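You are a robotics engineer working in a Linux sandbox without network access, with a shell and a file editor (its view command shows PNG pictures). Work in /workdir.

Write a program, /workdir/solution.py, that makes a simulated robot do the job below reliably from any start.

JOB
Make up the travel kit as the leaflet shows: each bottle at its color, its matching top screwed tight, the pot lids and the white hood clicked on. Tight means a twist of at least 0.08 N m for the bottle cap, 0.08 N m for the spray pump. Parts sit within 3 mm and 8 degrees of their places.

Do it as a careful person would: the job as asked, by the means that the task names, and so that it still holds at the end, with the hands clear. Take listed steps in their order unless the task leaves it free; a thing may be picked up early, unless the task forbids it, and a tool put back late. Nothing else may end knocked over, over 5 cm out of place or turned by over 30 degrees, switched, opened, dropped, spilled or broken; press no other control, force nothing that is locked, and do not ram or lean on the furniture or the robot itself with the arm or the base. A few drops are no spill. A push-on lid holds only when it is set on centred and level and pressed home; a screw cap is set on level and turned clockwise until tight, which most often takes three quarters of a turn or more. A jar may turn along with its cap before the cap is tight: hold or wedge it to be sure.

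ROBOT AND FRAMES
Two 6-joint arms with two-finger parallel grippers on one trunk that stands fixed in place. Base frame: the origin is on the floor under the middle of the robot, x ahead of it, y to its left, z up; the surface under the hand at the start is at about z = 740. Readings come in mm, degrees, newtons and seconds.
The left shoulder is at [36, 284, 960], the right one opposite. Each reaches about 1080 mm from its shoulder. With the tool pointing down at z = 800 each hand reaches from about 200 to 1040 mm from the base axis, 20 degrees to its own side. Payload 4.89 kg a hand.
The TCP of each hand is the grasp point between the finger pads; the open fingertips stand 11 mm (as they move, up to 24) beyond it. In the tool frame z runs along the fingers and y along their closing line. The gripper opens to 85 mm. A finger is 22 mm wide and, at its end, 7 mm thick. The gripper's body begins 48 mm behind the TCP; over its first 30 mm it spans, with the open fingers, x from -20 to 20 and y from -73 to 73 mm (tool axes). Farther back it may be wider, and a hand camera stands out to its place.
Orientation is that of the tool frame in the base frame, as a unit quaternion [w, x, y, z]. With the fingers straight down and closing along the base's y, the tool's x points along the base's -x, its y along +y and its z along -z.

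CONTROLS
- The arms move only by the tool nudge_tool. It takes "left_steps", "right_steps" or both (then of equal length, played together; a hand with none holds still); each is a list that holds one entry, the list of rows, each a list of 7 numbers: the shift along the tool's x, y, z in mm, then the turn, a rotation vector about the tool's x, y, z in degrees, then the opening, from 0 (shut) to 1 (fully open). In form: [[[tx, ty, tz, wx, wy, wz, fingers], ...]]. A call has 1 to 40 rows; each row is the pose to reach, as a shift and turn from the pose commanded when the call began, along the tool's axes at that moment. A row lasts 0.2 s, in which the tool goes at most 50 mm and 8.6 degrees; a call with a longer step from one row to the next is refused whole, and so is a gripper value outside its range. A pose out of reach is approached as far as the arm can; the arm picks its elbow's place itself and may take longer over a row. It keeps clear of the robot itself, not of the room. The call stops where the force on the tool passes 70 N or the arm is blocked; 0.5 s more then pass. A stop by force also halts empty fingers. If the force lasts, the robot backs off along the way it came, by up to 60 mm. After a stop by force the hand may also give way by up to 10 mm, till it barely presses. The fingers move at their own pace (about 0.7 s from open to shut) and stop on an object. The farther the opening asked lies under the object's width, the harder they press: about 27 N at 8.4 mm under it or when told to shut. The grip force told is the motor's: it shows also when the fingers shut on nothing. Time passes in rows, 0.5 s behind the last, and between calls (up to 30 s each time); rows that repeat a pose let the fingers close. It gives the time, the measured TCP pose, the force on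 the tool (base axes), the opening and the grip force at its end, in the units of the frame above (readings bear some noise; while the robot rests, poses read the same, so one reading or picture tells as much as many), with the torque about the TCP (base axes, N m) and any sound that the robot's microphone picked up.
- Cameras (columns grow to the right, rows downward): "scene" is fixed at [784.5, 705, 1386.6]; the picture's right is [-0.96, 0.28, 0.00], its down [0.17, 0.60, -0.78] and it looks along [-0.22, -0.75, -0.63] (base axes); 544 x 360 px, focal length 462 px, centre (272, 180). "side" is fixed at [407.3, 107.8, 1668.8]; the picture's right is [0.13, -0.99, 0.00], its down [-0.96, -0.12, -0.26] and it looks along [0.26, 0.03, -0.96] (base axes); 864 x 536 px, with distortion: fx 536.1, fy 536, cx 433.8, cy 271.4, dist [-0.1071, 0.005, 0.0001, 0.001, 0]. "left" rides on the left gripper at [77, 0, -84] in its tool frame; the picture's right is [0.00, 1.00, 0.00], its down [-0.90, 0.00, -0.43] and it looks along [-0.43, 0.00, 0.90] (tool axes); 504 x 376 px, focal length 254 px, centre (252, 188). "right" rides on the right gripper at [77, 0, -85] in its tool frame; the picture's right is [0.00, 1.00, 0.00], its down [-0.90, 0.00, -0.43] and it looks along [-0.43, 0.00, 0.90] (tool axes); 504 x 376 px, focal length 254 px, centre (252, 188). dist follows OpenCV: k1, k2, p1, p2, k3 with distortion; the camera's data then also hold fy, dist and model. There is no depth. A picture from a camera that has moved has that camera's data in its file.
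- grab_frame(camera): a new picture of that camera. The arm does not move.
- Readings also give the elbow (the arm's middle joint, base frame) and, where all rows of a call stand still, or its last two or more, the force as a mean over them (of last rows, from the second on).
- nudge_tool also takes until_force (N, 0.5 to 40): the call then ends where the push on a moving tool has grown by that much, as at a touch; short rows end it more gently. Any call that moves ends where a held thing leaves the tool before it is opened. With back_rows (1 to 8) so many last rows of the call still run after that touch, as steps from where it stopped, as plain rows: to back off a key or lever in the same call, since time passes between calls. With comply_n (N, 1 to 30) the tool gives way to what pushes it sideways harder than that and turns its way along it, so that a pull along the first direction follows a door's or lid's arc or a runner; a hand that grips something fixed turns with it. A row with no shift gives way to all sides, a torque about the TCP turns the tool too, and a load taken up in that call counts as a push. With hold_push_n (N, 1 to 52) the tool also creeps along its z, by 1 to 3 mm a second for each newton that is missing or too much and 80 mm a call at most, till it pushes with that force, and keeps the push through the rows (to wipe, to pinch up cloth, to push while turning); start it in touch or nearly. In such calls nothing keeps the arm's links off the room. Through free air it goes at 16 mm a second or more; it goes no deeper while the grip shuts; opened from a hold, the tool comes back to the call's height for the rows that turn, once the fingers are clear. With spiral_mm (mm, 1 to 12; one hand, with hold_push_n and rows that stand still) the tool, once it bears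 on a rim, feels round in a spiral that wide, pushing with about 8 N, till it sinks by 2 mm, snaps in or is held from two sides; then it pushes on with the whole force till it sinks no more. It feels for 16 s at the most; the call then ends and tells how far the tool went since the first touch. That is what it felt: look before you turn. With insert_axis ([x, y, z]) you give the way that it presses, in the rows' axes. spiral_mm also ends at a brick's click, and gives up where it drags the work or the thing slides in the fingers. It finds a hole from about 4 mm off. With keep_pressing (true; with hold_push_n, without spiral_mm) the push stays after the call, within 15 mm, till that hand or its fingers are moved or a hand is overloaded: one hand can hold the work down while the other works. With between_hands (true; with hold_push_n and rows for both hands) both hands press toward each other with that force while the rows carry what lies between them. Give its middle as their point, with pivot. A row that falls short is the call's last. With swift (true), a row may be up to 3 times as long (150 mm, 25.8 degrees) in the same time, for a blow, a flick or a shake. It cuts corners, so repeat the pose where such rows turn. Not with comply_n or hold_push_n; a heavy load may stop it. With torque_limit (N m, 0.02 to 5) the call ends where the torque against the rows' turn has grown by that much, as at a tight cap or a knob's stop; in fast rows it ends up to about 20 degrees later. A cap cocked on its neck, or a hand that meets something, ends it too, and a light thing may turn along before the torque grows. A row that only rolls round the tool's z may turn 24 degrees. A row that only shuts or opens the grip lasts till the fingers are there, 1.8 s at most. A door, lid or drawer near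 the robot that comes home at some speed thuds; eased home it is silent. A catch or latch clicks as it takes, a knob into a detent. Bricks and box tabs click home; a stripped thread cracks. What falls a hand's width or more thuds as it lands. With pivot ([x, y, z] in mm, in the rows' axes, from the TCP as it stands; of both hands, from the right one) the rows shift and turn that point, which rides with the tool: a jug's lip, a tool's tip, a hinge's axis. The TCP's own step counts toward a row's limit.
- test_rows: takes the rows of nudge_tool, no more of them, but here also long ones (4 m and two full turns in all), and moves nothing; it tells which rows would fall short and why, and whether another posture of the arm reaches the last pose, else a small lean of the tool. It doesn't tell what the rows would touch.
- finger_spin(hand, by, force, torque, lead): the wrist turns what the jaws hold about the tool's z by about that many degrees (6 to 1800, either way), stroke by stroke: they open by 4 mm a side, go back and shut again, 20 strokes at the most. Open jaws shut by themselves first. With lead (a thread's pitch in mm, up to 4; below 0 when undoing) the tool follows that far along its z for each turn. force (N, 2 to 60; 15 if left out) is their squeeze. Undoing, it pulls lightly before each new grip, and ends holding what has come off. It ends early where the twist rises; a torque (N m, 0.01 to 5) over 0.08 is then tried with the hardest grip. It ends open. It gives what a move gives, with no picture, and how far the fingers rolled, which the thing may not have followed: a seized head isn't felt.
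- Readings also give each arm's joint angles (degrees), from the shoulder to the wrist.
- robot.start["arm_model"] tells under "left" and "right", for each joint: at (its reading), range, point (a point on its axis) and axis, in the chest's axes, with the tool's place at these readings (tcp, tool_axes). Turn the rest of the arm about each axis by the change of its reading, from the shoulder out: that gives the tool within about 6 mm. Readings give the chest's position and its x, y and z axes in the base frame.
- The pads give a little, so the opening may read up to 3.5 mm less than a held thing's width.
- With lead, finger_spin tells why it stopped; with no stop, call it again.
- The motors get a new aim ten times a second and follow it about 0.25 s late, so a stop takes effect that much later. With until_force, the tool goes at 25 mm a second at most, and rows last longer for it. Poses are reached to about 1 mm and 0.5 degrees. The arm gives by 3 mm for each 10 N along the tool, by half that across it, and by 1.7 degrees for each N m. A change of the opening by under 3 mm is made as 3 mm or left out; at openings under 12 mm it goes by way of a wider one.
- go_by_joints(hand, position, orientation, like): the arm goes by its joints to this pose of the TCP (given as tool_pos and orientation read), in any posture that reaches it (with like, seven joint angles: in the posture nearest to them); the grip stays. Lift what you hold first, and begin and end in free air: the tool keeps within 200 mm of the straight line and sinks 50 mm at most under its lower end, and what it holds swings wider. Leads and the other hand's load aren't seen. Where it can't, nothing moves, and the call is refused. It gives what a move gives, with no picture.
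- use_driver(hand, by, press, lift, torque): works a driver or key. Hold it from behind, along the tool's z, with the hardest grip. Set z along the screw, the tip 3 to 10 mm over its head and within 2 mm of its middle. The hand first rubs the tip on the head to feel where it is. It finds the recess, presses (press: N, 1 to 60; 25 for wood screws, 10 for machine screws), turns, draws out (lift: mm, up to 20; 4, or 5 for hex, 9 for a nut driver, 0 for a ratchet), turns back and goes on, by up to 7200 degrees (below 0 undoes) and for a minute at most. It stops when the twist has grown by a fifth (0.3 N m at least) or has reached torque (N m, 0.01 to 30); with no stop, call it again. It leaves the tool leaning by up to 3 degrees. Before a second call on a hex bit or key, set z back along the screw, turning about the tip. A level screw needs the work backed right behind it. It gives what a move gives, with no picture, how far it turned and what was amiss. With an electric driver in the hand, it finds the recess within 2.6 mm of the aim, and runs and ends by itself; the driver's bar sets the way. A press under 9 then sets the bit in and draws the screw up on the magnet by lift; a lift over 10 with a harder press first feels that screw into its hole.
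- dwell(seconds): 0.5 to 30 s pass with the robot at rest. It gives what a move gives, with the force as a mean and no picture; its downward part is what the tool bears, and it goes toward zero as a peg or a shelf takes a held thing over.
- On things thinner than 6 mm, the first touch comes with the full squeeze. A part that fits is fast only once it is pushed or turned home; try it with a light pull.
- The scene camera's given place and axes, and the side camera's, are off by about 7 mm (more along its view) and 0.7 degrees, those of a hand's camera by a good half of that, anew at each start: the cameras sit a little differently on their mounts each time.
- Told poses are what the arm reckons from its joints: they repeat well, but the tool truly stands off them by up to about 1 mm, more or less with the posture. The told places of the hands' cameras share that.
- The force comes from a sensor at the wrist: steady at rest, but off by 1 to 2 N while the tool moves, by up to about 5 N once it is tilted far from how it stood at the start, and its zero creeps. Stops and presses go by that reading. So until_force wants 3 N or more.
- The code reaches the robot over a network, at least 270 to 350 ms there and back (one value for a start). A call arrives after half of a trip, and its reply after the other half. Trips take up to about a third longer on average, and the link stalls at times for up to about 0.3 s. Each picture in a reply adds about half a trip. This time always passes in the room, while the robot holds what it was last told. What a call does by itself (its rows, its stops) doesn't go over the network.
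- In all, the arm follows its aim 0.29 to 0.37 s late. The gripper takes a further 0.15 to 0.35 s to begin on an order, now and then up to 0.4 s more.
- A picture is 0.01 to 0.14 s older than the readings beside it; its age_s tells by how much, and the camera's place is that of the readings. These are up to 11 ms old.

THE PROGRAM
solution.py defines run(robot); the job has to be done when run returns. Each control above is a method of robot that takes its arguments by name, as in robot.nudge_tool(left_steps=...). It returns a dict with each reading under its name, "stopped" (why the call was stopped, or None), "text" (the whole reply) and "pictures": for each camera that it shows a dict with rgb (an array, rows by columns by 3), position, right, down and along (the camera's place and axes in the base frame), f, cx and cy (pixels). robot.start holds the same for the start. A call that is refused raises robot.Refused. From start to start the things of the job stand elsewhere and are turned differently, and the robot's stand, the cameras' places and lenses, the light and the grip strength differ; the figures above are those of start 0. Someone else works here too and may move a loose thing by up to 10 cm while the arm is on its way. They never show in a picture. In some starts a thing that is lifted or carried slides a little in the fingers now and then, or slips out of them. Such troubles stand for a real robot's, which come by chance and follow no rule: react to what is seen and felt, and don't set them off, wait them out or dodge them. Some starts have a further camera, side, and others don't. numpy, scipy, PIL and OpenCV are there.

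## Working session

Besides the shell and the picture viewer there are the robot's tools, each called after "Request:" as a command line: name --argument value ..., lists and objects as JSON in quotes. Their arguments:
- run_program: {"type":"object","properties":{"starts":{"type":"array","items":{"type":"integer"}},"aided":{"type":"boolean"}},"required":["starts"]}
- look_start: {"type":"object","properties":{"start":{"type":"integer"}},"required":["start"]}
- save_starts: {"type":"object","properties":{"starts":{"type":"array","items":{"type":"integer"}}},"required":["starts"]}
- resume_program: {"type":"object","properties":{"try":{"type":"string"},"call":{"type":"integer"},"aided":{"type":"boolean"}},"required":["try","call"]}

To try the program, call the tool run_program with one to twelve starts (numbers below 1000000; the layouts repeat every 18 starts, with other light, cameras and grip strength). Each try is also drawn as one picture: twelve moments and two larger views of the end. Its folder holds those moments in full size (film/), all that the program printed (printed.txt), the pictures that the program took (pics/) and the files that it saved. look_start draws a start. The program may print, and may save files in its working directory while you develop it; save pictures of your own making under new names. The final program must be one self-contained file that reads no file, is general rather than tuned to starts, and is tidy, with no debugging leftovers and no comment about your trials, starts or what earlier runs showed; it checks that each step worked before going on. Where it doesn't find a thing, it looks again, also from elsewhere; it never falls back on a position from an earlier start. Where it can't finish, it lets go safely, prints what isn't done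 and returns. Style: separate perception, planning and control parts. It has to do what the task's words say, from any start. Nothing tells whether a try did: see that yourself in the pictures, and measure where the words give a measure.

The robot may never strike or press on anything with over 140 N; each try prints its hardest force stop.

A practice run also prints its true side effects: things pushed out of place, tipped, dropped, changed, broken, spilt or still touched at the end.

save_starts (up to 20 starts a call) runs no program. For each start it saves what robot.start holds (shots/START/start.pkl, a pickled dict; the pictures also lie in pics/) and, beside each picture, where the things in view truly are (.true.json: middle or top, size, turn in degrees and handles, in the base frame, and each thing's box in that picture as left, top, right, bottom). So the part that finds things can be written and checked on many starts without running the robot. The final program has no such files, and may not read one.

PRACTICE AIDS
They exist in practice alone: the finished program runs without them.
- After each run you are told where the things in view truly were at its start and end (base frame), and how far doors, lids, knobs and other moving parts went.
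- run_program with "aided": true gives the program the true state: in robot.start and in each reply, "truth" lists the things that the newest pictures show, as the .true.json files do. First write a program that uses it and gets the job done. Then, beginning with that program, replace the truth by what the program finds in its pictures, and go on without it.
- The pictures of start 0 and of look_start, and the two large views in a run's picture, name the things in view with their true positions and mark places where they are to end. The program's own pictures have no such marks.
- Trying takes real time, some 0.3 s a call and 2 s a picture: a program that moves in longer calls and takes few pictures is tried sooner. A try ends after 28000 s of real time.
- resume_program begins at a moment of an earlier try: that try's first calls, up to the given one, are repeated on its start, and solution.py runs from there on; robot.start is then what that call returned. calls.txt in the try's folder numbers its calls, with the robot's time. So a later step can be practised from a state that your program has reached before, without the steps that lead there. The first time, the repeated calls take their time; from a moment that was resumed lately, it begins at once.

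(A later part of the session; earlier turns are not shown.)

View /workdir/tmp/ov.png

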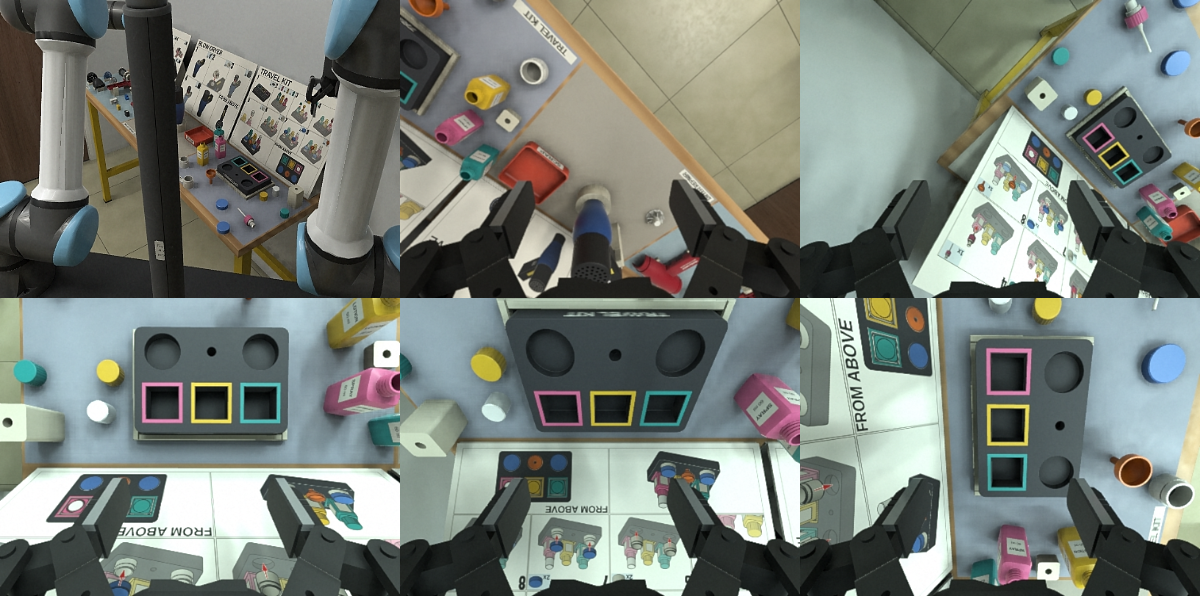

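```bash
cd /workdir; wc -l src/*.py; cat src/a_geometry.py src/b_models.py
```

```text
  110 src/a_geometry.py
  363 src/b_models.py
  276 src/c1_perception.py
  205 src/c2_search.py
  382 src/d_planning.py
  134 src/e_control.py
  591 src/f_job.py
 2061 total
"""Make up the travel kit as its leaflet shows.

The program finds the caddy, calibrates both hand cameras on it and finds the loose parts by
fitting their shapes to its pictures. It then takes the leaflet's steps in order. Every attempt
begins with a look, so a part that was moved or has slipped is found again and taken as it lies.

Sections: geometry, models, perception, planning, control, the job.
Lengths are in mm, angles in degrees; a pose is a 4 x 4 matrix in the base frame.
"""
import contextlib
import itertools
from dataclasses import dataclass, field, replace
from functools import cached_property, lru_cache

import cv2
import numpy as np
from scipy.spatial.transform import Rotation

# ======================================================================================
# Geometry
# ======================================================================================

X, Y, Z = np.eye(3)


def make_pose(rotation=np.eye(3), position=(0, 0, 0)):
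    pose = np.eye(4)
    pose[:3, :3] = rotation
    pose[:3, 3] = position
    return pose


def shift(offset):
    return make_pose(position=offset)


def turn(axis, angle=1.0):
    return make_pose(Rotation.from_rotvec(np.multiply(axis, angle), degrees=True).as_matrix())


def inverse(pose):
    return np.linalg.inv(pose)


def transform(pose, points):
    """Points taken through a pose, or through each of a stack of poses."""
    if np.ndim(points) == 1:
        return pose[..., :3, :3] @ points + pose[..., :3, 3]
    return points @ np.swapaxes(pose[..., :3, :3], -1, -2) + pose[..., None, :3, 3]


def raised(pose, height):
    return shift(Z * height) @ pose


def turned_about(pose, point, rotation_vector):
    return shift(point) @ turn(rotation_vector) @ shift(-point) @ pose


def rotation_vector(pose):
    return Rotation.from_matrix(pose[..., :3, :3]).as_rotvec(degrees=True)


def length(vectors):
    return np.linalg.norm(vectors, axis=-1)


def unit(vectors):
    return vectors / np.maximum(length(vectors), 1e-9)[..., None]


def azimuth(vectors):
    return np.degrees(np.arctan2(vectors[..., 1], vectors[..., 0]))


def angle_between(a, b):
    return np.degrees(np.arccos(np.clip(np.sum(unit(a) * unit(b), axis=-1), -1, 1)))


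def wrapped(angle):
    return (angle + 180) % 360 - 180


def swing(a, b):
    """The rotation vector of the least turn that takes direction a to direction b."""
    return unit(np.cross(a, b)) * angle_between(a, b)


def pointing_down(yaw, pitch=0.0):
    """A tool pose with the fingers down and the camera toward yaw, pitched about the tool's y."""
    return turn(Z, yaw) @ turn(X, 180) @ turn(Y, pitch)


def lean_and_yaw(tool):
    """Split a tool's orientation into a lean away from straight down and a yaw."""
    lean = swing(-Z, tool[:3, 2])
    return lean, azimuth((turn(-lean) @ tool)[:3, 0])


def along_outline(corners, spacing):
    """Evenly spaced points on a closed polyline, their directions and the sides they lie on."""
    corners = np.array([*corners, corners[0]], float)
    sides = np.diff(corners, axis=0)
    ends = np.cumsum(length(sides))
    count = max(1, round(ends[-1] / spacing))
    run = (np.arange(count) + 0.5) * ends[-1] / count
    side = np.minimum(np.searchsorted(ends, run), len(sides) - 1)
    directions = unit(sides[side])
    return corners[side + 1] - directions * (ends[side] - run)[:, None], directions, side


# ======================================================================================
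# Models: the kit
# ======================================================================================

QUARTERS = np.radians(np.concatenate([np.linspace(a, a + 90, 12) for a in (0, 90, 180, 270)]))
QUADRANTS = np.repeat([(1, 1), (-1, 1), (-1, -1), (1, -1)], 12, axis=0)


def section(height, half_x, corner=None, half_y=None):
    """A rounded rectangle at a height; with only a half width given, a circle."""
    return height, half_x, half_y or half_x, half_x if corner is None else corner


def section_outline(height, half_x, half_y, corner):
    flat = QUADRANTS * (half_x - corner, half_y - corner)
    flat = flat + corner * np.c_[np.cos(QUARTERS), np.sin(QUARTERS)]
    return np.c_[flat, np.full(len(flat), height)]


def mark(outline, placement=np.eye(4), facing=Z, weight=1.0):
    """A closed line drawn on a face: a mouth, a rim or a label."""
    return transform(placement, section_outline(*outline)), placement[:3, :3] @ facing, weight


class Shape:
    """A solid lofted through sections stacked along its own z, with lines marked on its faces.

    colours names the colour of each band between two sections; patches, if given, are the points,
    normals and colours to look for instead. What is lower than sunk does not show.
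    """

    SPACING = 2.5

    def __init__(self, sections, colours, marks=(), patches=None, sunk=0.0):
        self.sections = np.array(sections, float)
        self.height = self.sections[-1, 0]
        self.middle = Z * self.height / 2
        self.is_round = bool(np.all(self.sections[:, 1] == self.sections[:, 3]))
        self.colours = [colours] * (len(sections) - 1) if isinstance(colours, str) else colours
        self.rings = np.array([section_outline(*s) for s in self.sections])
        self.corners = self.rings.reshape(-1, 3)
        self.radius = length(self.corners - self.middle).max()
        self.marks, self.patches, self.sunk = marks, patches, sunk

    @cached_property
    def facet_normals(self):
        """Normals by band and facet, with the foot as the first band and the top as the last."""
        between = (QUARTERS + np.r_[QUARTERS[1:], 2 * np.pi]) / 2
        outward = np.c_[np.cos(between), np.sin(between)]
        extent = np.sum(self.rings[..., :2] * outward, axis=-1)
        rise = np.diff(self.sections[:, 0])[:, None, None]
        bands = unit(np.concatenate([outward * rise, -np.diff(extent, axis=0)[..., None]], -1))
        level = np.tile(Z, (1, len(between), 1))
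        return np.concatenate([-level, bands, level])

    @cached_property
    def edges(self):
        """Points that may show as an edge: place, direction, both faces' normals, weight.

        The weight holds where both faces are seen; on the outline every point counts in full.
        """
        normals, groups = self.facet_normals, []
        colours = [self.colours[0], *self.colours, self.colours[-1]]
        for i, ring in enumerate(self.rings):
            points, directions, side = along_outline(ring, self.SPACING)
            below, above = normals[i][side], normals[i + 1][side]
            weight = 0.4 * (angle_between(below, above) > 40) + 0.6 * (colours[i] != colours[i + 1])
            groups.append((points, directions, below, above, weight))
        for i, (low, high) in enumerate(zip(self.rings, self.rings[1:])):
            count = round((high[0, 2] - low[0, 2]) / self.SPACING)
            for part in (np.arange(count) + 0.5) / max(count, 1):
                groups.append((low + part * (high - low), unit(high - low), normals[i + 1],
                               np.roll(normals[i + 1], 1, axis=0), np.zeros(len(low))))
        for outline, facing, weight in self.marks:
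            points, directions, _ = along_outline(outline, self.SPACING)
            facing = np.tile(facing, (len(points), 1))
            groups.append((points, directions, facing, facing, np.full(len(points), weight)))
        columns = [np.concatenate(column) for column in zip(*groups)]
        return [column[columns[0][:, 2] >= self.sunk] for column in columns]

    def skin(self, spacing):
        """Points all over the surface, with their normals and colours."""
        rings = [self.rings[0] * (0, 0, 1), *self.rings, self.rings[-1] * (0, 0, 1)]
        colours = [self.colours[0], *self.colours, self.colours[-1]]
        groups = []
        for low, high, normals, colour in zip(rings, rings[1:], self.facet_normals, colours):
            count = max(1, round(length(high - low).max() / spacing))
            for part in (np.arange(count) + 0.5) / count:
                points, _, side = along_outline(low + part * (high - low), spacing)
                groups.append((points, normals[side], np.full(len(points), colour)))
        return [np.concatenate(column) for column in zip(*groups)]

    @cached_property
    def dense_skin(self):
        return np.vstack([self.skin(1.0)[0], self.corners])

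    @cached_property
    def coarse_skin(self):
        return self.skin(6.0)[0]

    @cached_property
    def paint(self):
        """The surface points whose colour tells this shape apart."""
        if self.patches is not None:
            return self.patches
        points, normals, colours = self.skin(self.radius / 7)
        keep = np.ones(len(points), bool)
        for outline, facing, _ in self.marks:
            if abs(facing[2]) < 0.5:
                keep &= ~np.all((points > outline.min(0) - 1) & (points < outline.max(0) + 1), 1)
        return points[keep], normals[keep], colours[keep]

    @cached_property
    def anchor(self):
        """The shape's most telling colour and the middle of what bears it."""
        points, _, names = self.paint
        name = min(set(names), key=lambda n: n == "white")
        return name, Z * points[names == name, 2].mean()

    def contains(self, points, margin=0.0):
        """Which points, given in the shape's own frame, lie deeper inside than margin."""
        heights = self.sections[:, 0] + 1e-6 * np.arange(len(self.sections))
        half_x, half_y, corner = (np.interp(points[..., 2], heights, column)
                                  for column in self.sections[:, 1:].T)
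        dx = np.abs(points[..., 0]) - half_x + corner
        dy = np.abs(points[..., 1]) - half_y + corner
        outside = (np.hypot(np.maximum(dx, 0), np.maximum(dy, 0))
                   + np.minimum(np.maximum(dx, dy), 0) - corner)
        return ((outside < -margin) & (points[..., 2] > margin)
                & (points[..., 2] < self.height - margin))


def bottle_shape(colour):
    labels = [mark(section(17, 10, 0.1, 11.2), turn(Z, yaw) @ shift(Z * 36.8) @ turn(Y, 90))
              for yaw in (0, 90, 180, 270)]
    return Shape([section(0, 16.8, 4.5), section(61.3, 16.8, 4.5), section(65, 12, 9),
                  section(65, 9.5), section(78, 9.5)],
                 colour, labels + [mark(section(78, 7.1))])


def top_shape(radius, height, mouth, colour, bevel=0.0):
    """A cap, lid or hood: a cylinder that is open below."""
    sections = [section(0, radius), section(height - bevel, radius)]
    sections += [section(height, radius - bevel)] if bevel else []
    return Shape(sections, colour, [mark(section(0, mouth), facing=-Z)])


def stand_shape(half_width, height):
    return Shape([section(0, half_width, 4), section(height, half_width, 4)], "white",
                 [mark(section(height, 4.6))])


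# The caddy's frame lies on the table under its middle; y points to the leaflet behind it.
CADDY_TOP = 28.0
BOTTLE_POCKETS = {"teal": (-54, 26, 6), "yellow": (0, 26, 6), "pink": (54, 26, 6)}
POT_POCKETS = ((-54, -30.5, 18), (54, -30.5, 18))
FUNNEL_HOLE = (0, -30.5, 13)
FENCE = Shape([section(0, 93, 1, 65), section(11, 93, 1, 65)], "white")


def caddy_shape():
    marks, patches = [], []
    for colour, (x, y, _) in BOTTLE_POCKETS.items():
        place = shift((x, y, CADDY_TOP))
        marks += [mark(section(0, half, 0.1), place) for half in (18.2, 22.3)]
        rim = along_outline(mark(section(0, 20.25, 0.1), place)[0], 8)[0]
        patches += [(point, Z, colour) for point in rim]
    for x, y, _ in POT_POCKETS:
        marks.append(mark(section(0, 20), shift((x, y, CADDY_TOP)), weight=0.6))
    marks.append(mark(section(0, 5), shift((*FUNNEL_HOLE[:2], CADDY_TOP)), weight=0.6))
    patches += [(np.array([x, y, CADDY_TOP]), Z, "dark")
                for x in range(-75, 76, 25) for y in (-48, -28, -8)]
    return Shape([section(0, 85, 8, 58), section(CADDY_TOP, 85, 8, 58)], "dark", marks,
                 [np.array(column) for column in zip(*patches)], sunk=FENCE.height + 4)


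CADDY = caddy_shape()
PUMP_STAND = stand_shape(17.7, 56)
FUNNEL_STAND = stand_shape(15, 14)
TRAY = Shape([section(0, 47, 11), section(26, 50, 11)], "red")
FIXTURES = (TRAY, PUMP_STAND, FUNNEL_STAND)


@dataclass(frozen=True)
class Hold:
    """A stretch of a part's axis, pinched across at its width there, or else by its two ends."""
    low: float
    high: float
    width: float
    by_ends: bool = False


def short_cylinder_holds(high, width, height=None):
    height = height or high
    return Hold(0, high, width), Hold(0, height, height, by_ends=True)


@dataclass(frozen=True, eq=False)
class Kind:
    """A kind of part: its shape, the tilts at which it rests, and its holds, the main one first."""
    name: str
    shape: Shape
    tilts: tuple
    holds: tuple
    stands_firm: bool = True

    @property
    def width(self):
        return self.holds[0].width


BOTTLES = {colour: Kind(f"{colour} bottle", bottle_shape(colour), (0, 90),
                        (Hold(0, 61, 34), Hold(68, 78, 20), Hold(0, 78, 78, by_ends=True)))
           for colour in BOTTLE_POCKETS}
CAPS = {colour: Kind(f"{colour} cap", top_shape(13.05, 16.6, 10.8, colour), (0, 90, 180),
                     short_cylinder_holds(16.6, 26.6)) for colour in ("teal", "yellow")}
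PUMP = Kind("spray pump", Shape(
    [section(h, r) for h, r in ((0, 1.5), (38.5, 1.5), (45, 3.5), (52, 3.5), (52, 13.2),
                                (68.5, 13.2), (68.5, 9.3), (74.5, 9.3), (74.5, 6.5), (87.5, 6.5))],
    ["white"] * 3 + ["pink"] * 3 + ["white"] * 3),
    (90, 180), (Hold(52, 68.5, 26.6), Hold(76, 87.5, 13.2), Hold(0, 38, 3.5)), False)
HOOD = Kind("hood", top_shape(12, 23.6, 10, "white", 1.2), (0, 90, 180),
            short_cylinder_holds(23.6, 24.1))
POT = Kind("pot", Shape(
    [section(0, 18.55), section(20, 18.55), section(20, 17.15), section(26.6, 17.15)],
    "white", [mark(section(26.6, 14.2))]), (0, 90, 180), short_cylinder_holds(20, 37.1, 26.6))
LID = Kind("pot lid", top_shape(19.55, 12, 17.5, "blue"), (0, 90, 180),
           short_cylinder_holds(12, 39.5))
FUNNEL = Kind("funnel", Shape(
    [section(0, 4), section(17, 4), section(33, 16.7), section(44, 17.5)], "orange",
    [mark(section(44, 16), weight=0.7)]), (0, 69, 86, 180),
    (Hold(33, 44, 35), Hold(0, 16, 8)), False)


@dataclass(eq=False)
class Body:
    """A thing in the room, at the pose where it was last seen."""
    shape: Shape
    pose: np.ndarray
    kind: Kind = None

    @property
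    def centre(self):
        return transform(self.pose, self.shape.middle)

    @property
    def tilt(self):
        return angle_between(self.pose[:3, 2], Z)

    @property
    def heights(self):
        heights = transform(self.pose, self.shape.corners)[:, 2]
        return heights.min(), heights.max()


# ======================================================================================
# Models: the robot
# ======================================================================================

FULL_GAP = 85.0
CAMERA_ON_TOOL = make_pose(np.array([[0, -0.902, -0.431], [1, 0, 0], [0, -0.431, 0.902]]),
                           (77, 0, -84.5))


def fingertip(gap):
    """How far the fingertips stand beyond the TCP at an opening."""
    return np.sqrt(57.5 ** 2 - (gap / 2 - 5.5) ** 2) - 33


def finger_prisms(gap):
    """The convex pieces of the finger on the tool's +y side: (y, z) outline, half width in x."""
    y, z = gap / 2, fingertip(gap)
    crank = 56 + 0.2 * gap
    return [([(y, z), (y + 7.5, z), (y + 7.5, z - 38), (y, z - 38)], 11),
            ([(y + 7, z - 4), (y + 14, z - 9), (y + 15, z - 38), (y + 2, z - 50)], 11),
            ([(y + 2, z - 37), (y + 16, z - 34), (y + 34, z - 45), (y + 34, z - 56),
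              (y + 2, z - 52)], 14),
            ([(y + 1, z - 42), (y + 8, z - 37), (y + 15, z - 44), (20, -80), (5, -70)], 19.5),
            ([(y + 20, z - 50), (y + 34, z - 48), (crank + 3, -72), (crank, -92), (35, -92)], 14)]


@lru_cache(maxsize=None)
def finger_ends(gap):
    """The corners of the fingers' outer ends, in the tool frame."""
    tip = fingertip(gap)
    return np.array([(x, side * (gap / 2 + y), tip - back) for x in (-11, 11) for side in (1, -1)
                     for y, back in ((0, 0), (7.5, 0), (14, 9))])


@lru_cache(maxsize=None)
def gripper_points(gap):
    """Points on the gripper and its camera, in the tool frame."""
    groups = []
    for index, (outline, half) in enumerate(finger_prisms(gap)):
        spacing = 5 if index < 2 else 9
        flat = np.vstack([outline, along_outline(outline, spacing + 2)[0]])
        for x in np.linspace(-half, half, int(2 * half / spacing) + 1):
            groups += [np.c_[np.full(len(flat), x), flat * (side, 1)] for side in (1, -1)]
    blocks = [((-20, 20), (-38, 38), (-75, -48)), ((-30, 30), (-42, 42), (-100, -75)),
              ((-58, 42), (-42, 42), (-185, -100)), ((-58, -33), (-19, 19), (-100, -82)),
              ((42, 108), (-24, 24), (-125, -78))]
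    for block in blocks:
        axes = [np.linspace(a, b, int((b - a) / 14) + 2) for a, b in block]
        grid = np.array(list(itertools.product(*axes)))
        on_side = np.isin(grid[:, 0], block[0]) | np.isin(grid[:, 1], block[1])
        groups.append(grid[on_side | (grid[:, 2] == block[2][1])])
    return np.vstack(groups)


class ArmModel:
    """Closed-form kinematics of one arm in its working posture, elbow up."""

    UPPER_ARM, FOREARM, SIDEWAYS, WRIST_LINK, HAND = 425.0, 392.0, 134.0, 100.0, 242.0
    LIMITS = np.array([(-150, 150), (-80, 105), (14, 150), (-20, 215), (25, 155), (-168, 168)])
    # From the arm's base, with y toward the other arm: where the hand is parked, and the shoulder.
    PARKING, SHOULDER = np.array([290, 0, 190]), np.array([63, 120, 0])
    BALL = unit(np.array([p for p in itertools.product((-1, 0, 1), (-1, 0, 1), (-1, 0)) if any(p)]))

    def __init__(self, side, start):
        self.mirror = np.array([1, -1 if side == "left" else 1, 1])
        self.base = np.add(start["chest position"], start["arm_model"][side]["point"][0])
        other = start["arm_model"]["right" if side == "left" else "left"]["point"][0]
        self.keep_out = [(np.add(start["chest position"], other) + place * self.mirror * (1, -1, 1),
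                          radius) for place, radius in ((self.SHOULDER, 170), (self.PARKING, 195))]

    def solve(self, tools):
        """For a stack of tool poses: the joint angles, and the places of elbow and wrist joints."""
        x, z = tools[:, :3, 0] * self.mirror, tools[:, :3, 2] * self.mirror
        wrist = (tools[:, :3, 3] - self.base) * self.mirror - self.HAND * z
        with np.errstate(invalid="ignore"):
            pan = np.radians(azimuth(wrist)) - np.arcsin(self.SIDEWAYS / length(wrist[:, :2]))
            out = np.c_[np.cos(pan), np.sin(pan), 0 * pan]
            across = np.cross(Z, out)
            link = unit(np.cross(z, across))
            knuckle = wrist - self.WRIST_LINK * link
            forearm_end = knuckle - self.SIDEWAYS * across
            span = length(forearm_end)
            a, b = self.UPPER_ARM, self.FOREARM
            bend = np.arccos((span ** 2 - a ** 2 - b ** 2) / (2 * a * b))
        lift = (np.arctan2(np.sum(forearm_end * out, 1), forearm_end[:, 2])
                - np.arctan2(b * np.sin(bend), a + b * np.cos(bend)))
        pitch = lift + bend + np.pi / 2 - np.arctan2(np.sum(link * out, 1), link[:, 2])
        roll = np.arctan2(np.sum(np.cross(x, link) * z, 1), -np.sum(link * x, 1))
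        angles = np.degrees(np.c_[pan, lift, bend, pitch, np.arccos(np.sum(z * across, 1)), roll])
        elbow = a * (out * np.sin(lift)[:, None] + Z * np.cos(lift)[:, None])
        joints = np.stack([elbow, forearm_end, knuckle, wrist], axis=1)
        return angles, joints * self.mirror + self.base

    def slack(self, tools):
        """How far the arm stays from its limits and the other arm; below 0 it is out of reach."""
        angles, joints = self.solve(tools)
        rooms = [angles - self.LIMITS[:, 0], self.LIMITS[:, 1] - angles]
        rooms += [(length(joints - centre) - radius) / 5 for centre, radius in self.keep_out]
        return np.nan_to_num(np.hstack(rooms).min(axis=1), nan=-90)

    def link_points(self, tools):
        """Points on the underside of the forearm and the wrist."""
        elbow, forearm_end, knuckle, wrist = np.nan_to_num(self.solve(tools)[1]).swapaxes(0, 1)
        centres = [wrist, knuckle, forearm_end, (wrist + knuckle) / 2]
        centres += [forearm_end + part * (elbow - forearm_end) for part in (0.2, 0.4)]
        return np.concatenate([centre[:, None] + 62 * self.BALL for centre in centres], axis=1)
```

```bash
cd /workdir; cat src/c1_perception.py src/c2_search.py
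```

```text
# ======================================================================================
# Perception: pictures, and fitting shapes to their edges
# ======================================================================================


@dataclass
class Calibration:
    """How a camera truly sits relative to its told place, and how it shows the caddy's grey."""
    correction: np.ndarray = field(default_factory=lambda: np.eye(4))
    grey: tuple = (54, 52, 49)


def ramp(values, zero, one):
    return np.clip((values - zero) / (one - zero), 0, 1)


class View:
    """One picture with its camera."""

    OPPONENTS = np.array([[0.3, 0.45, 0.25], [0.9, -0.9, 0], [0.45, 0.45, -0.9]], np.float32)

    # Hue, its tolerance, and the saturations at which a pixel begins to count and counts fully.
    HUES = {"pink": (342, 16, 0.15, 0.35), "yellow": (44, 11, 0.35, 0.58),
            "teal": (174, 26, 0.15, 0.38), "blue": (216, 20, 0.2, 0.35),
            "orange": (21, 12, 0.4, 0.55), "red": (8, 11, 0.4, 0.55)}

    def __init__(self, picture, calibration=None, tool=None, gap=None):
        self.rgb = cv2.GaussianBlur(np.asarray(picture["rgb"], np.float32), (0, 0), 0.7)
        axes = np.column_stack([picture["right"], picture["down"], picture["along"]])
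        self.told = make_pose(Rotation.from_matrix(axes).as_matrix(), picture["position"])
        self.focal = picture["f"]
        self.centre = np.array([picture["cx"], picture["cy"]]) - 0.5
        self.radial = picture.get("dist", (0, 0))[:2]
        self.calibration, self.tool, self.gap = calibration or Calibration(), tool, gap
        self.colour_maps = {}

    @property
    def pose(self):
        return self.told @ self.calibration.correction

    def to_camera(self, points):
        return (points - self.pose[:3, 3]) @ self.pose[:3, :3]

    def project(self, points):
        local = self.to_camera(points)
        flat = np.clip(local[..., :2] / np.maximum(local[..., 2:], 1), -4, 4)
        if self.radial[0]:
            r2 = np.minimum(np.sum(flat ** 2, axis=-1, keepdims=True), 2)
            flat = flat * (1 + self.radial[0] * r2 + self.radial[1] * r2 ** 2)
        return flat * self.focal + self.centre

    @cached_property
    def clear(self):
        """The pixels that are not behind the fingers or on the picture's border."""
        hidden = np.zeros(self.rgb.shape[:2], np.uint8)
        if self.tool is not None:
            for (outline, half), side in itertools.product(finger_prisms(self.gap), (1, -1)):
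                corners = np.array([(x, side * y, z) for y, z in outline for x in (-half, half)])
                pixels = self.project(transform(self.tool, corners)).astype(np.int32)
                cv2.fillConvexPoly(hidden, cv2.convexHull(pixels), 1)
            hidden[-25:] = 1
        hidden[[0, -1]] = hidden[:, [0, -1]] = 1
        return cv2.dilate(hidden, np.ones((5, 5), np.uint8)) == 0

    def cells(self, pixels):
        height, width = self.rgb.shape[:2]
        cells = (pixels + 0.5).astype(int)
        return np.clip(cells[..., 1], 0, height - 1), np.clip(cells[..., 0], 0, width - 1)

    def shows(self, points):
        return self.clear[self.cells(self.project(points))]

    def colour(self, name):
        """How much each pixel looks like the named colour, from 0 to 1."""
        if name not in self.colour_maps:
            balanced = self.rgb / np.float32(self.calibration.grey)
            hue, saturation, value = cv2.split(cv2.cvtColor(balanced, cv2.COLOR_RGB2HSV))
            if name == "dark":
                likeness = ramp(value, 2.0, 1.4) * ramp(saturation, 0.45, 0.3)
            elif name == "white":
                warmth = (balanced[..., 0] - balanced[..., 2]) / (value + 0.1)
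                likeness = (ramp(saturation, 0.34, 0.26) * ramp(value, 0.7, 1.1)
                            * ramp(warmth, -0.025, 0.005))
            else:
                middle, tolerance, low, high = self.HUES[name]
                likeness = (ramp(np.abs(wrapped(hue - middle)), tolerance, tolerance / 2)
                            * ramp(saturation, low, high) * ramp(value, 0.3, 0.55))
            self.colour_maps[name] = likeness.astype(np.float32)
        return self.colour_maps[name]

    def likeness(self, pixels, names):
        """How much each pixel looks like the colour named for it."""
        cells = self.cells(pixels)
        return sum(self.colour(name)[cells] * (names == name) for name in set(names))

    @cached_property
    def gradients(self):
        """Slopes of brightness and colour along columns and rows, in units of a faint edge."""
        planes = self.rgb @ self.OPPONENTS.T
        slopes = [cv2.Sobel(planes, cv2.CV_32F, dx, 1 - dx) / 8 for dx in (1, 0)]
        grain = np.median(np.hypot(length(slopes[0]), length(slopes[1])))
        faint = max(2 * grain, 0.02 * np.percentile(planes[..., 0], 70))
        return [slope / faint for slope in slopes]

    @cached_property
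    def edge_maps(self):
        """For eight directions: how distinct an edge with that normal is close to each pixel."""
        gx, gy = self.gradients
        angles = np.arange(8) * np.pi / 8
        sizes = [length(gx * np.float32(np.cos(a)) + gy * np.float32(np.sin(a))) for a in angles]
        nets = (np.maximum(size - 1.2 * sizes[i - 4], 0) for i, size in enumerate(sizes))
        return np.array([cv2.dilate(net ** 2 / (net ** 2 + 3), np.ones((3, 3))) for net in nets])

    def edges_near(self, pixels, normals, reach):
        """Along each normal: the offsets at which edges cross it, and how distinct they are."""
        steps = np.arange(-np.ceil(reach) - 1, np.ceil(reach) + 2)
        tangents = normals[:, ::-1] * (-1, 1)
        across = along = 0
        for side in (-1.0, 0.0, 1.0):
            spots = (pixels + side * tangents)[:, None] + steps[:, None] * normals[:, None]
            gx, gy = (cv2.remap(slope, spots.astype(np.float32), None, cv2.INTER_CUBIC)
                      for slope in self.gradients)
            across += (gx * normals[:, None, :1] + gy * normals[:, None, 1:]) / 3
            along += (gx * tangents[:, None, :1] + gy * tangents[:, None, 1:]) / 3
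        size = length(across)
        before, here, after = size[:, :-2], size[:, 1:-1], size[:, 2:]
        peak = (here >= before) & (here > after)
        offsets = steps[1:-1] + peak * (before - after) / (2 * (before + after - 2 * here) - 1e-9)
        net = np.maximum(here - 1.2 * length(along)[:, 1:-1], 0)
        return offsets, peak * net ** 2 / (net ** 2 + 1.5)


def in_sight(points, eye, bodies):
    """Which points the eye sees past these bodies."""
    free = np.ones(len(points), bool)
    rays = unit(eye - points)
    for body in bodies:
        depth = np.sum((body.centre - points) * rays, axis=1)
        miss = length(points + depth[:, None] * rays - body.centre)
        near = np.flatnonzero(free & (miss < body.shape.radius) & (depth > -body.shape.radius))
        if len(near):
            first = np.maximum(depth[near] - body.shape.radius, 1.2)
            runs = first[:, None] + np.linspace(0, 2 * body.shape.radius, 32)
            spots = points[near, None] + runs[..., None] * rays[near, None]
            free[near] = ~body.shape.contains(transform(inverse(body.pose), spots), 0.6).any(1)
    return free


def facing_edges(body, eye):
    """The body's edges as they show from eye: points, directions and weights."""
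    points, directions, normals_a, normals_b, weights = body.shape.edges
    rays = transform(inverse(body.pose), eye) - points
    front_a, front_b = np.sum(normals_a * rays, 1) > 0, np.sum(normals_b * rays, 1) > 0
    weights = np.where(front_a != front_b, 1.0, weights * front_a)
    keep = weights > 0
    return transform(body.pose, points[keep]), directions[keep] @ body.pose[:3, :3].T, weights[keep]


class Trace:
    """A body's visible edge points in one view, with the picture's edges found near them."""

    def __init__(self, body, view, others, reach):
        points, directions, weights = facing_edges(body, view.pose[:3, 3])
        keep = view.shows(points)
        keep[keep] = in_sight(points[keep], view.pose[:3, 3], [body, *others])
        self.share = weights[keep].sum() / weights.sum()
        points, directions = points[keep], directions[keep]
        self.view, self.points = view, transform(inverse(body.pose), points)
        self.scale = view.focal / length(body.centre - view.pose[:3, 3])
        self.reach = max(reach * self.scale, 1.5)
        self.pixels = view.project(points)
        run = view.project(points + directions) - self.pixels
        self.normals = unit(run)[:, ::-1] * (-1, 1)
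        self.weights = weights[keep] * np.minimum(length(run), 1)
        if len(points):
            self.offsets, self.strengths = view.edges_near(self.pixels, self.normals, self.reach)

    def match(self, pose, width):
        """How far each point is from its likeliest edge, and how much that is trusted."""
        now = np.sum((self.view.project(transform(pose, self.points)) - self.pixels)
                     * self.normals, axis=1)
        misses = self.offsets - now[:, None]
        odds = self.strengths * np.exp(-0.5 * (misses / width) ** 2)
        total = odds.sum(axis=1)
        miss = np.sum(odds ** 2 * misses, axis=1) / (np.sum(odds ** 2, axis=1) + 1e-12)
        return miss, self.weights * total / (total + 0.3)

    def slopes(self, pose, pivot):
        """How the points move along their normals with a twist of the body, and of the camera."""
        points = transform(pose, self.points)
        local = self.view.to_camera(points)
        pull = np.c_[self.normals, -np.sum(self.normals * local[:, :2], 1) / local[:, 2]]
        pull *= self.view.focal / local[:, 2:]
        world = pull @ self.view.pose[:3, :3].T
        return (np.c_[world, np.radians(np.cross(points - pivot, world))],
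                -np.c_[pull, np.radians(np.cross(local, pull))])

    def agreement(self):
        """The share of the edge points that lie on an edge of the picture."""
        width = max(1.0, 0.7 * self.scale)
        hits = np.max(self.strengths * np.exp(-0.5 * (self.offsets / width) ** 2), axis=1)
        return hits @ self.weights / self.weights.sum()


def trace_all(body, views, others, reach):
    traces = (Trace(body, view, others, reach) for view in views)
    return [trace for trace in traces if trace.share > 0.2]


def fit_pose(body, views, spread, others=(), axes=np.eye(3), reaches=(5, 3, 1.5), camera=None):
    """A copy of the body, moved onto the edges of the views.

    spread tells how far it may shift along and turn about the axes. With a calibration given as
    camera, that camera's place on its hand is corrected along with the pose.
    """
    fitted = Body(body.shape, body.pose, body.kind)
    basis = np.kron(np.eye(2), axes)
    prior = 1 / np.r_[spread, (4, 4, 7, 0.4, 0.4, 0.4) if camera else ()] ** 2
    moved = np.zeros(len(prior))
    for reach in reaches:
        traces = trace_all(fitted, views, others, reach)
        for narrowing in (0.6, 0.45, 0.35):
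            normal, pull = np.diag(prior), -prior * moved
            for trace in traces:
                miss, trust = trace.match(fitted.pose, max(narrowing * trace.reach, 0.7))
                of_body, of_camera = trace.slopes(fitted.pose, fitted.centre)
                slopes = np.c_[of_body @ basis, of_camera][:, :len(prior)]
                normal += slopes.T @ (slopes * trust[:, None])
                pull += slopes.T @ (miss * trust)
            step = np.linalg.solve(normal, pull)
            moved += step
            twist = basis @ step[:6]
            fitted.pose = shift(twist[:3]) @ turned_about(fitted.pose, fitted.centre, twist[3:])
            if camera:
                camera.correction = camera.correction @ shift(step[6:9]) @ turn(step[9:])
    return fitted


def facing_paint(body, view, others):
    """The body's coloured points that the view's camera faces and sees, and their colours."""
    points, normals, names = body.shape.paint
    points, eye = transform(body.pose, points), view.pose[:3, 3]
    keep = np.sum(normals @ body.pose[:3, :3].T * unit(eye - points), axis=1) > 0.3
    keep[keep] = in_sight(points[keep], eye, [body, *others])
    return points[keep], names[keep]


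@dataclass
class Verdict:
    """How well a body agrees with some views."""
    edges: float = 0.0
    colour: float = 0.0
    seen: float = 0.0
    evidence: float = -np.inf

    @property
    def score(self):
        return self.edges * ramp(self.colour, 0.2, 0.7)


def judge(body, views, others=()):
    traces = trace_all(body, views, others, 1.5)
    if not traces:
        return Verdict()
    agreement = np.array([trace.agreement() for trace in traces])
    shares = np.array([trace.share for trace in traces])
    likeness = [[0.0]]
    for trace in traces:
        points, names = facing_paint(body, trace.view, others)
        shown = trace.view.shows(points)
        if shown.any():
            likeness.append(trace.view.likeness(trace.view.project(points[shown]), names[shown]))
    return Verdict(agreement @ shares / shares.sum(), np.concatenate(likeness).mean(), shares.sum(),
                   (agreement - 0.35) @ [trace.weights.sum() for trace in traces])


# ======================================================================================
# Perception: finding things
# ======================================================================================

TABLE_GUESS = 740.0
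WORK_AREA = ((-370, 245), (-225, 100))
CONVINCING, PLAUSIBLE = 0.52, 0.36

# How far a fit may shift a body along x, y and z, and turn it about them.
ON_TABLE = (4, 4, 0.05, 0.05, 0.05, 6)
CLOSE_BY = (1, 1, 1.5, 0.05, 0.05, 6)
UPRIGHT = (2, 2, 4, 0.05, 0.05, 1)
GRIPPED = (0.1, 3, 0.05, 0.05, 0.05, 0.05)
STILL_IN_HAND = (2, 0.1, 0.5, 0.1, 1, 0.1)
ANYHOW = (6, 6, 6, 12, 12, 12)


def spot_caddy(view):
    """The place where a view shows three rims of the right colours in a row: score and body."""
    step = 3.0
    x, y = np.meshgrid(np.arange(200, 1200, step), np.arange(-700, 700, step))
    plane = np.stack([x, y, np.full(x.shape, TABLE_GUESS + CADDY_TOP)], axis=-1)
    pixels = view.project(plane).astype(np.float32)

    def seen_from_above(colour, inner, outer):
        radius = step * np.hypot(*np.mgrid[-10:11, -10:11])
        ring = np.float32((radius >= inner) & (radius <= outer))
        flat = cv2.remap(view.colour(colour) * view.clear, pixels, None, cv2.INTER_LINEAR)
        return cv2.filter2D(flat, -1, ring / ring.sum())

    hollow = seen_from_above("dark", 0, 12) ** 2
    rims = {colour: np.sqrt(np.maximum(seen_from_above(colour, 17, 27) * hollow, 0))
            for colour in BOTTLE_POCKETS}
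    best = (0.0, None)
    for yaw in range(0, 360, 3):
        scores = 1.0
        for colour, pocket in BOTTLE_POCKETS.items():
            dx, dy = transform(turn(Z, yaw), np.array(pocket))[:2] / step
            scores = scores * cv2.warpAffine(rims[colour], np.array([[1, 0, -dx], [0, 1, -dy]]),
                                             x.shape[::-1])
        if scores.max() > best[0]:
            place = plane.reshape(-1, 3)[scores.argmax()] - Z * CADDY_TOP
            best = (scores.max(), Body(CADDY, shift(place) @ turn(Z, yaw)))
    return best


def find_caddy(views):
    """The caddy as the clearest of these views shows it, or None."""
    found = []
    for view in views:
        score, caddy = spot_caddy(view)
        if score > 0.002:
            caddy = fit_pose(caddy, [view], (8, 8, 12, 0.5, 0.5, 4), reaches=(12, 8, 5, 3))
            verdict = judge(caddy, [view])
            caddy.pose = (shift((*caddy.pose[:2, 3], TABLE_GUESS))
                          @ turn(Z, azimuth(caddy.pose[:3, 0])))
            if verdict.score > PLAUSIBLE and verdict.seen > 0.5:
                found.append((verdict.score * verdict.seen, caddy))
    return max(found, key=lambda pair: pair[0])[1] if found else None


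def caddy_grey(caddy, views):
    """The colour in which these views show the caddy's grey top."""
    samples = []
    for view in views:
        points, names = facing_paint(caddy, view, ())
        points = points[(names == "dark") & view.shows(points)]
        samples.append(view.rgb[view.cells(view.project(points))])
    return tuple(np.median(np.vstack(samples), axis=0))


def resting_orientations(shape, tilt):
    if tilt in (0, 180):
        yaws = [0] if shape.is_round else range(0, 90, 15)
    else:
        yaws = range(0, 360, 15)
    return [turn(Z, yaw) @ turn(X, tilt) for yaw in yaws]


def support_height(caddy, points):
    """The height of what lies under these points: a pot's pocket, the caddy or the table."""
    local = transform(inverse(caddy.pose), points) * (1, 1, 0) + Z
    heights = CADDY_TOP * CADDY.contains(local)
    for x, y, floor in POT_POCKETS:
        heights[length(local[:, :2] - (x, y)) < 10] = floor
    return caddy.pose[2, 3] + heights


def coarse_scores(body, offsets, views):
    """How well the body, shifted by each offset, agrees with the views in outline and colour."""
    totals = np.full((5, len(offsets)), 1e-6)
    for view in views:
        if not view.shows(body.centre + offsets).any():
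            continue
        points, directions, weights = facing_edges(body, view.pose[:3, 3])
        keep = np.arange(len(points)) % (len(points) // 70 + 1) == 0
        keep[keep] = in_sight(points[keep], view.pose[:3, 3], [body])
        points, directions, weights = points[keep], directions[keep], weights[keep]
        run = view.project(points + directions) - view.project(points)
        bins = np.rint(azimuth(run) / 22.5 + 4).astype(int) % 8
        cells = view.cells(view.project(points + offsets[:, None]))
        shown = view.clear[cells] * weights / weights.sum()
        totals[0] += np.sum(view.edge_maps[(bins, *cells)] * shown, axis=1)
        totals[1] += shown.sum(axis=1)
        points, names = facing_paint(body, view, ())
        points, names = points[::len(points) // 30 + 1], names[::len(points) // 30 + 1]
        pixels = view.project(points + offsets[:, None])
        shown = view.clear[view.cells(pixels)]
        totals[2] += np.sum(view.likeness(pixels, names) * shown, axis=1)
        totals[3] += shown.sum(axis=1)
    return totals[0] / (totals[1] + 0.3) * ramp(totals[2] / (totals[3] + 1), 0.1, 0.8)


def scan(shape, tilt, caddy, views, others, count):
    """The most promising poses of a shape that rests at this tilt somewhere in the work area."""
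    grid = np.array(list(itertools.product(*(np.arange(a, b, 3.0) for a, b in WORK_AREA), [0])))
    spots = transform(caddy.pose, grid)
    colour, anchor = shape.anchor
    spots[:, 2] = (support_height(caddy, spots)
                   - transform(turn(X, tilt), shape.corners - anchor)[:, 2].min())
    votes = np.full((2, len(spots)), 1e-6)
    for view in views:
        cells = view.cells(view.project(spots))
        votes += view.clear[cells] * np.array([cv2.blur(view.colour(colour), (11, 11))[cells],
                                               np.ones(len(spots))])
    keep = (votes[0] > 0.3 * votes[1]) & (votes[1] > 0.5)
    for other in others:
        keep[keep] = ~other.shape.contains(transform(inverse(other.pose), spots[keep]), -3)
    spots, tiles = spots[keep], (grid[keep, :2] // 48) @ (1, 100)
    found = []
    for tile in np.unique(tiles):
        near = spots[tiles == tile]
        for orientation in resting_orientations(shape, tilt):
            body = Body(shape, shift(near.mean(0)) @ orientation @ shift(-anchor))
            scores = coarse_scores(body, near - near.mean(0), views)
            found.append((scores.max(), shift(near[scores.argmax()] - near.mean(0)) @ body.pose))
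    poses = []
    for _, pose in sorted(found, key=lambda pair: -pair[0]):
        if len(poses) < count and not any(
                length(transform(pose, anchor) - transform(other, anchor)) < 8
                and length(rotation_vector(pose @ inverse(other))) < 25 for other in poses):
            poses.append(pose)
    return poses


def overlaps(body, others):
    points, _, names = body.shape.paint
    points = transform(body.pose, points[names == body.shape.anchor[0]])
    return any(other.shape.contains(transform(inverse(other.pose), points), 2).mean() > 0.12
               for other in others if other.shape is not CADDY)


def find(shape, tilts, caddy, views, others, least, guesses=()):
    """The body of this shape that the views show best apart from others, if it scores least.

    guesses are poses to try first. The shape is then searched for as resting at each tilt, and
    at last as leaning on something.
    """
    obstacles, tried = [caddy, *others], list(guesses)

    def fits(poses, spread, reaches=(5, 3, 1.5)):
        bodies = (fit_pose(Body(shape, pose), views, spread, obstacles, reaches=reaches)
                  for pose in poses)
        judged = [(judge(body, views, obstacles), body) for body in bodies]
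        return [(verdict, body) for verdict, body in judged
                if verdict.score > PLAUSIBLE and verdict.seen > 0.7 and not overlaps(body, others)]

    def convinced():
        return any(verdict.score > CONVINCING for verdict, _ in candidates)

    candidates = fits(guesses, ON_TABLE)
    for tilt in tilts:
        if not convinced():
            poses = scan(shape, tilt, caddy, views, others, 5)
            candidates += fits(poses, ON_TABLE)
            tried += poses
    if not convinced() and tilts != (0,):
        candidates += [(replace(verdict, edges=verdict.edges - 0.08), body)
                       for verdict, body in fits(tried, ANYHOW, (9, 7, 5, 3, 1.5))]
    verdict, body = max(candidates, key=lambda pair: pair[0].score, default=(Verdict(), None))
    if verdict.score < least:
        return None
    ends = [(judge(body, views, obstacles), body)]
    if 180 in tilts:
        ends += fits([body.pose @ shift(2 * shape.middle) @ turn(X, 180)], ON_TABLE)
    return max(ends, key=lambda pair: pair[0].evidence)[1]


def fit_in_hand(part, view):
    """The held part as the hand's own view shows it, or None; it may have slid outward."""
    axes = view.tool[:3, :3]
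    best = (Verdict(), None)
    for outward, across in itertools.product((0, 6, 12), (0, -5, 5)):
        moved = Body(part.shape, shift(axes @ (across, 0, outward)) @ part.pose, part.kind)
        for freedom in (2, 0.1):
            fitted = fit_pose(moved, [view], (1, 0.1, freedom, 0.1, 2, 0.1), axes=axes)
            if (fitted.centre - part.centre) @ axes[:, 2] > 0:
                break
        verdict = judge(fitted, [view])
        if verdict.score > best[0].score:
            best = (verdict, fitted)
        if verdict.score > CONVINCING:
            break
    return best[1] if best[0].score > PLAUSIBLE else None
```

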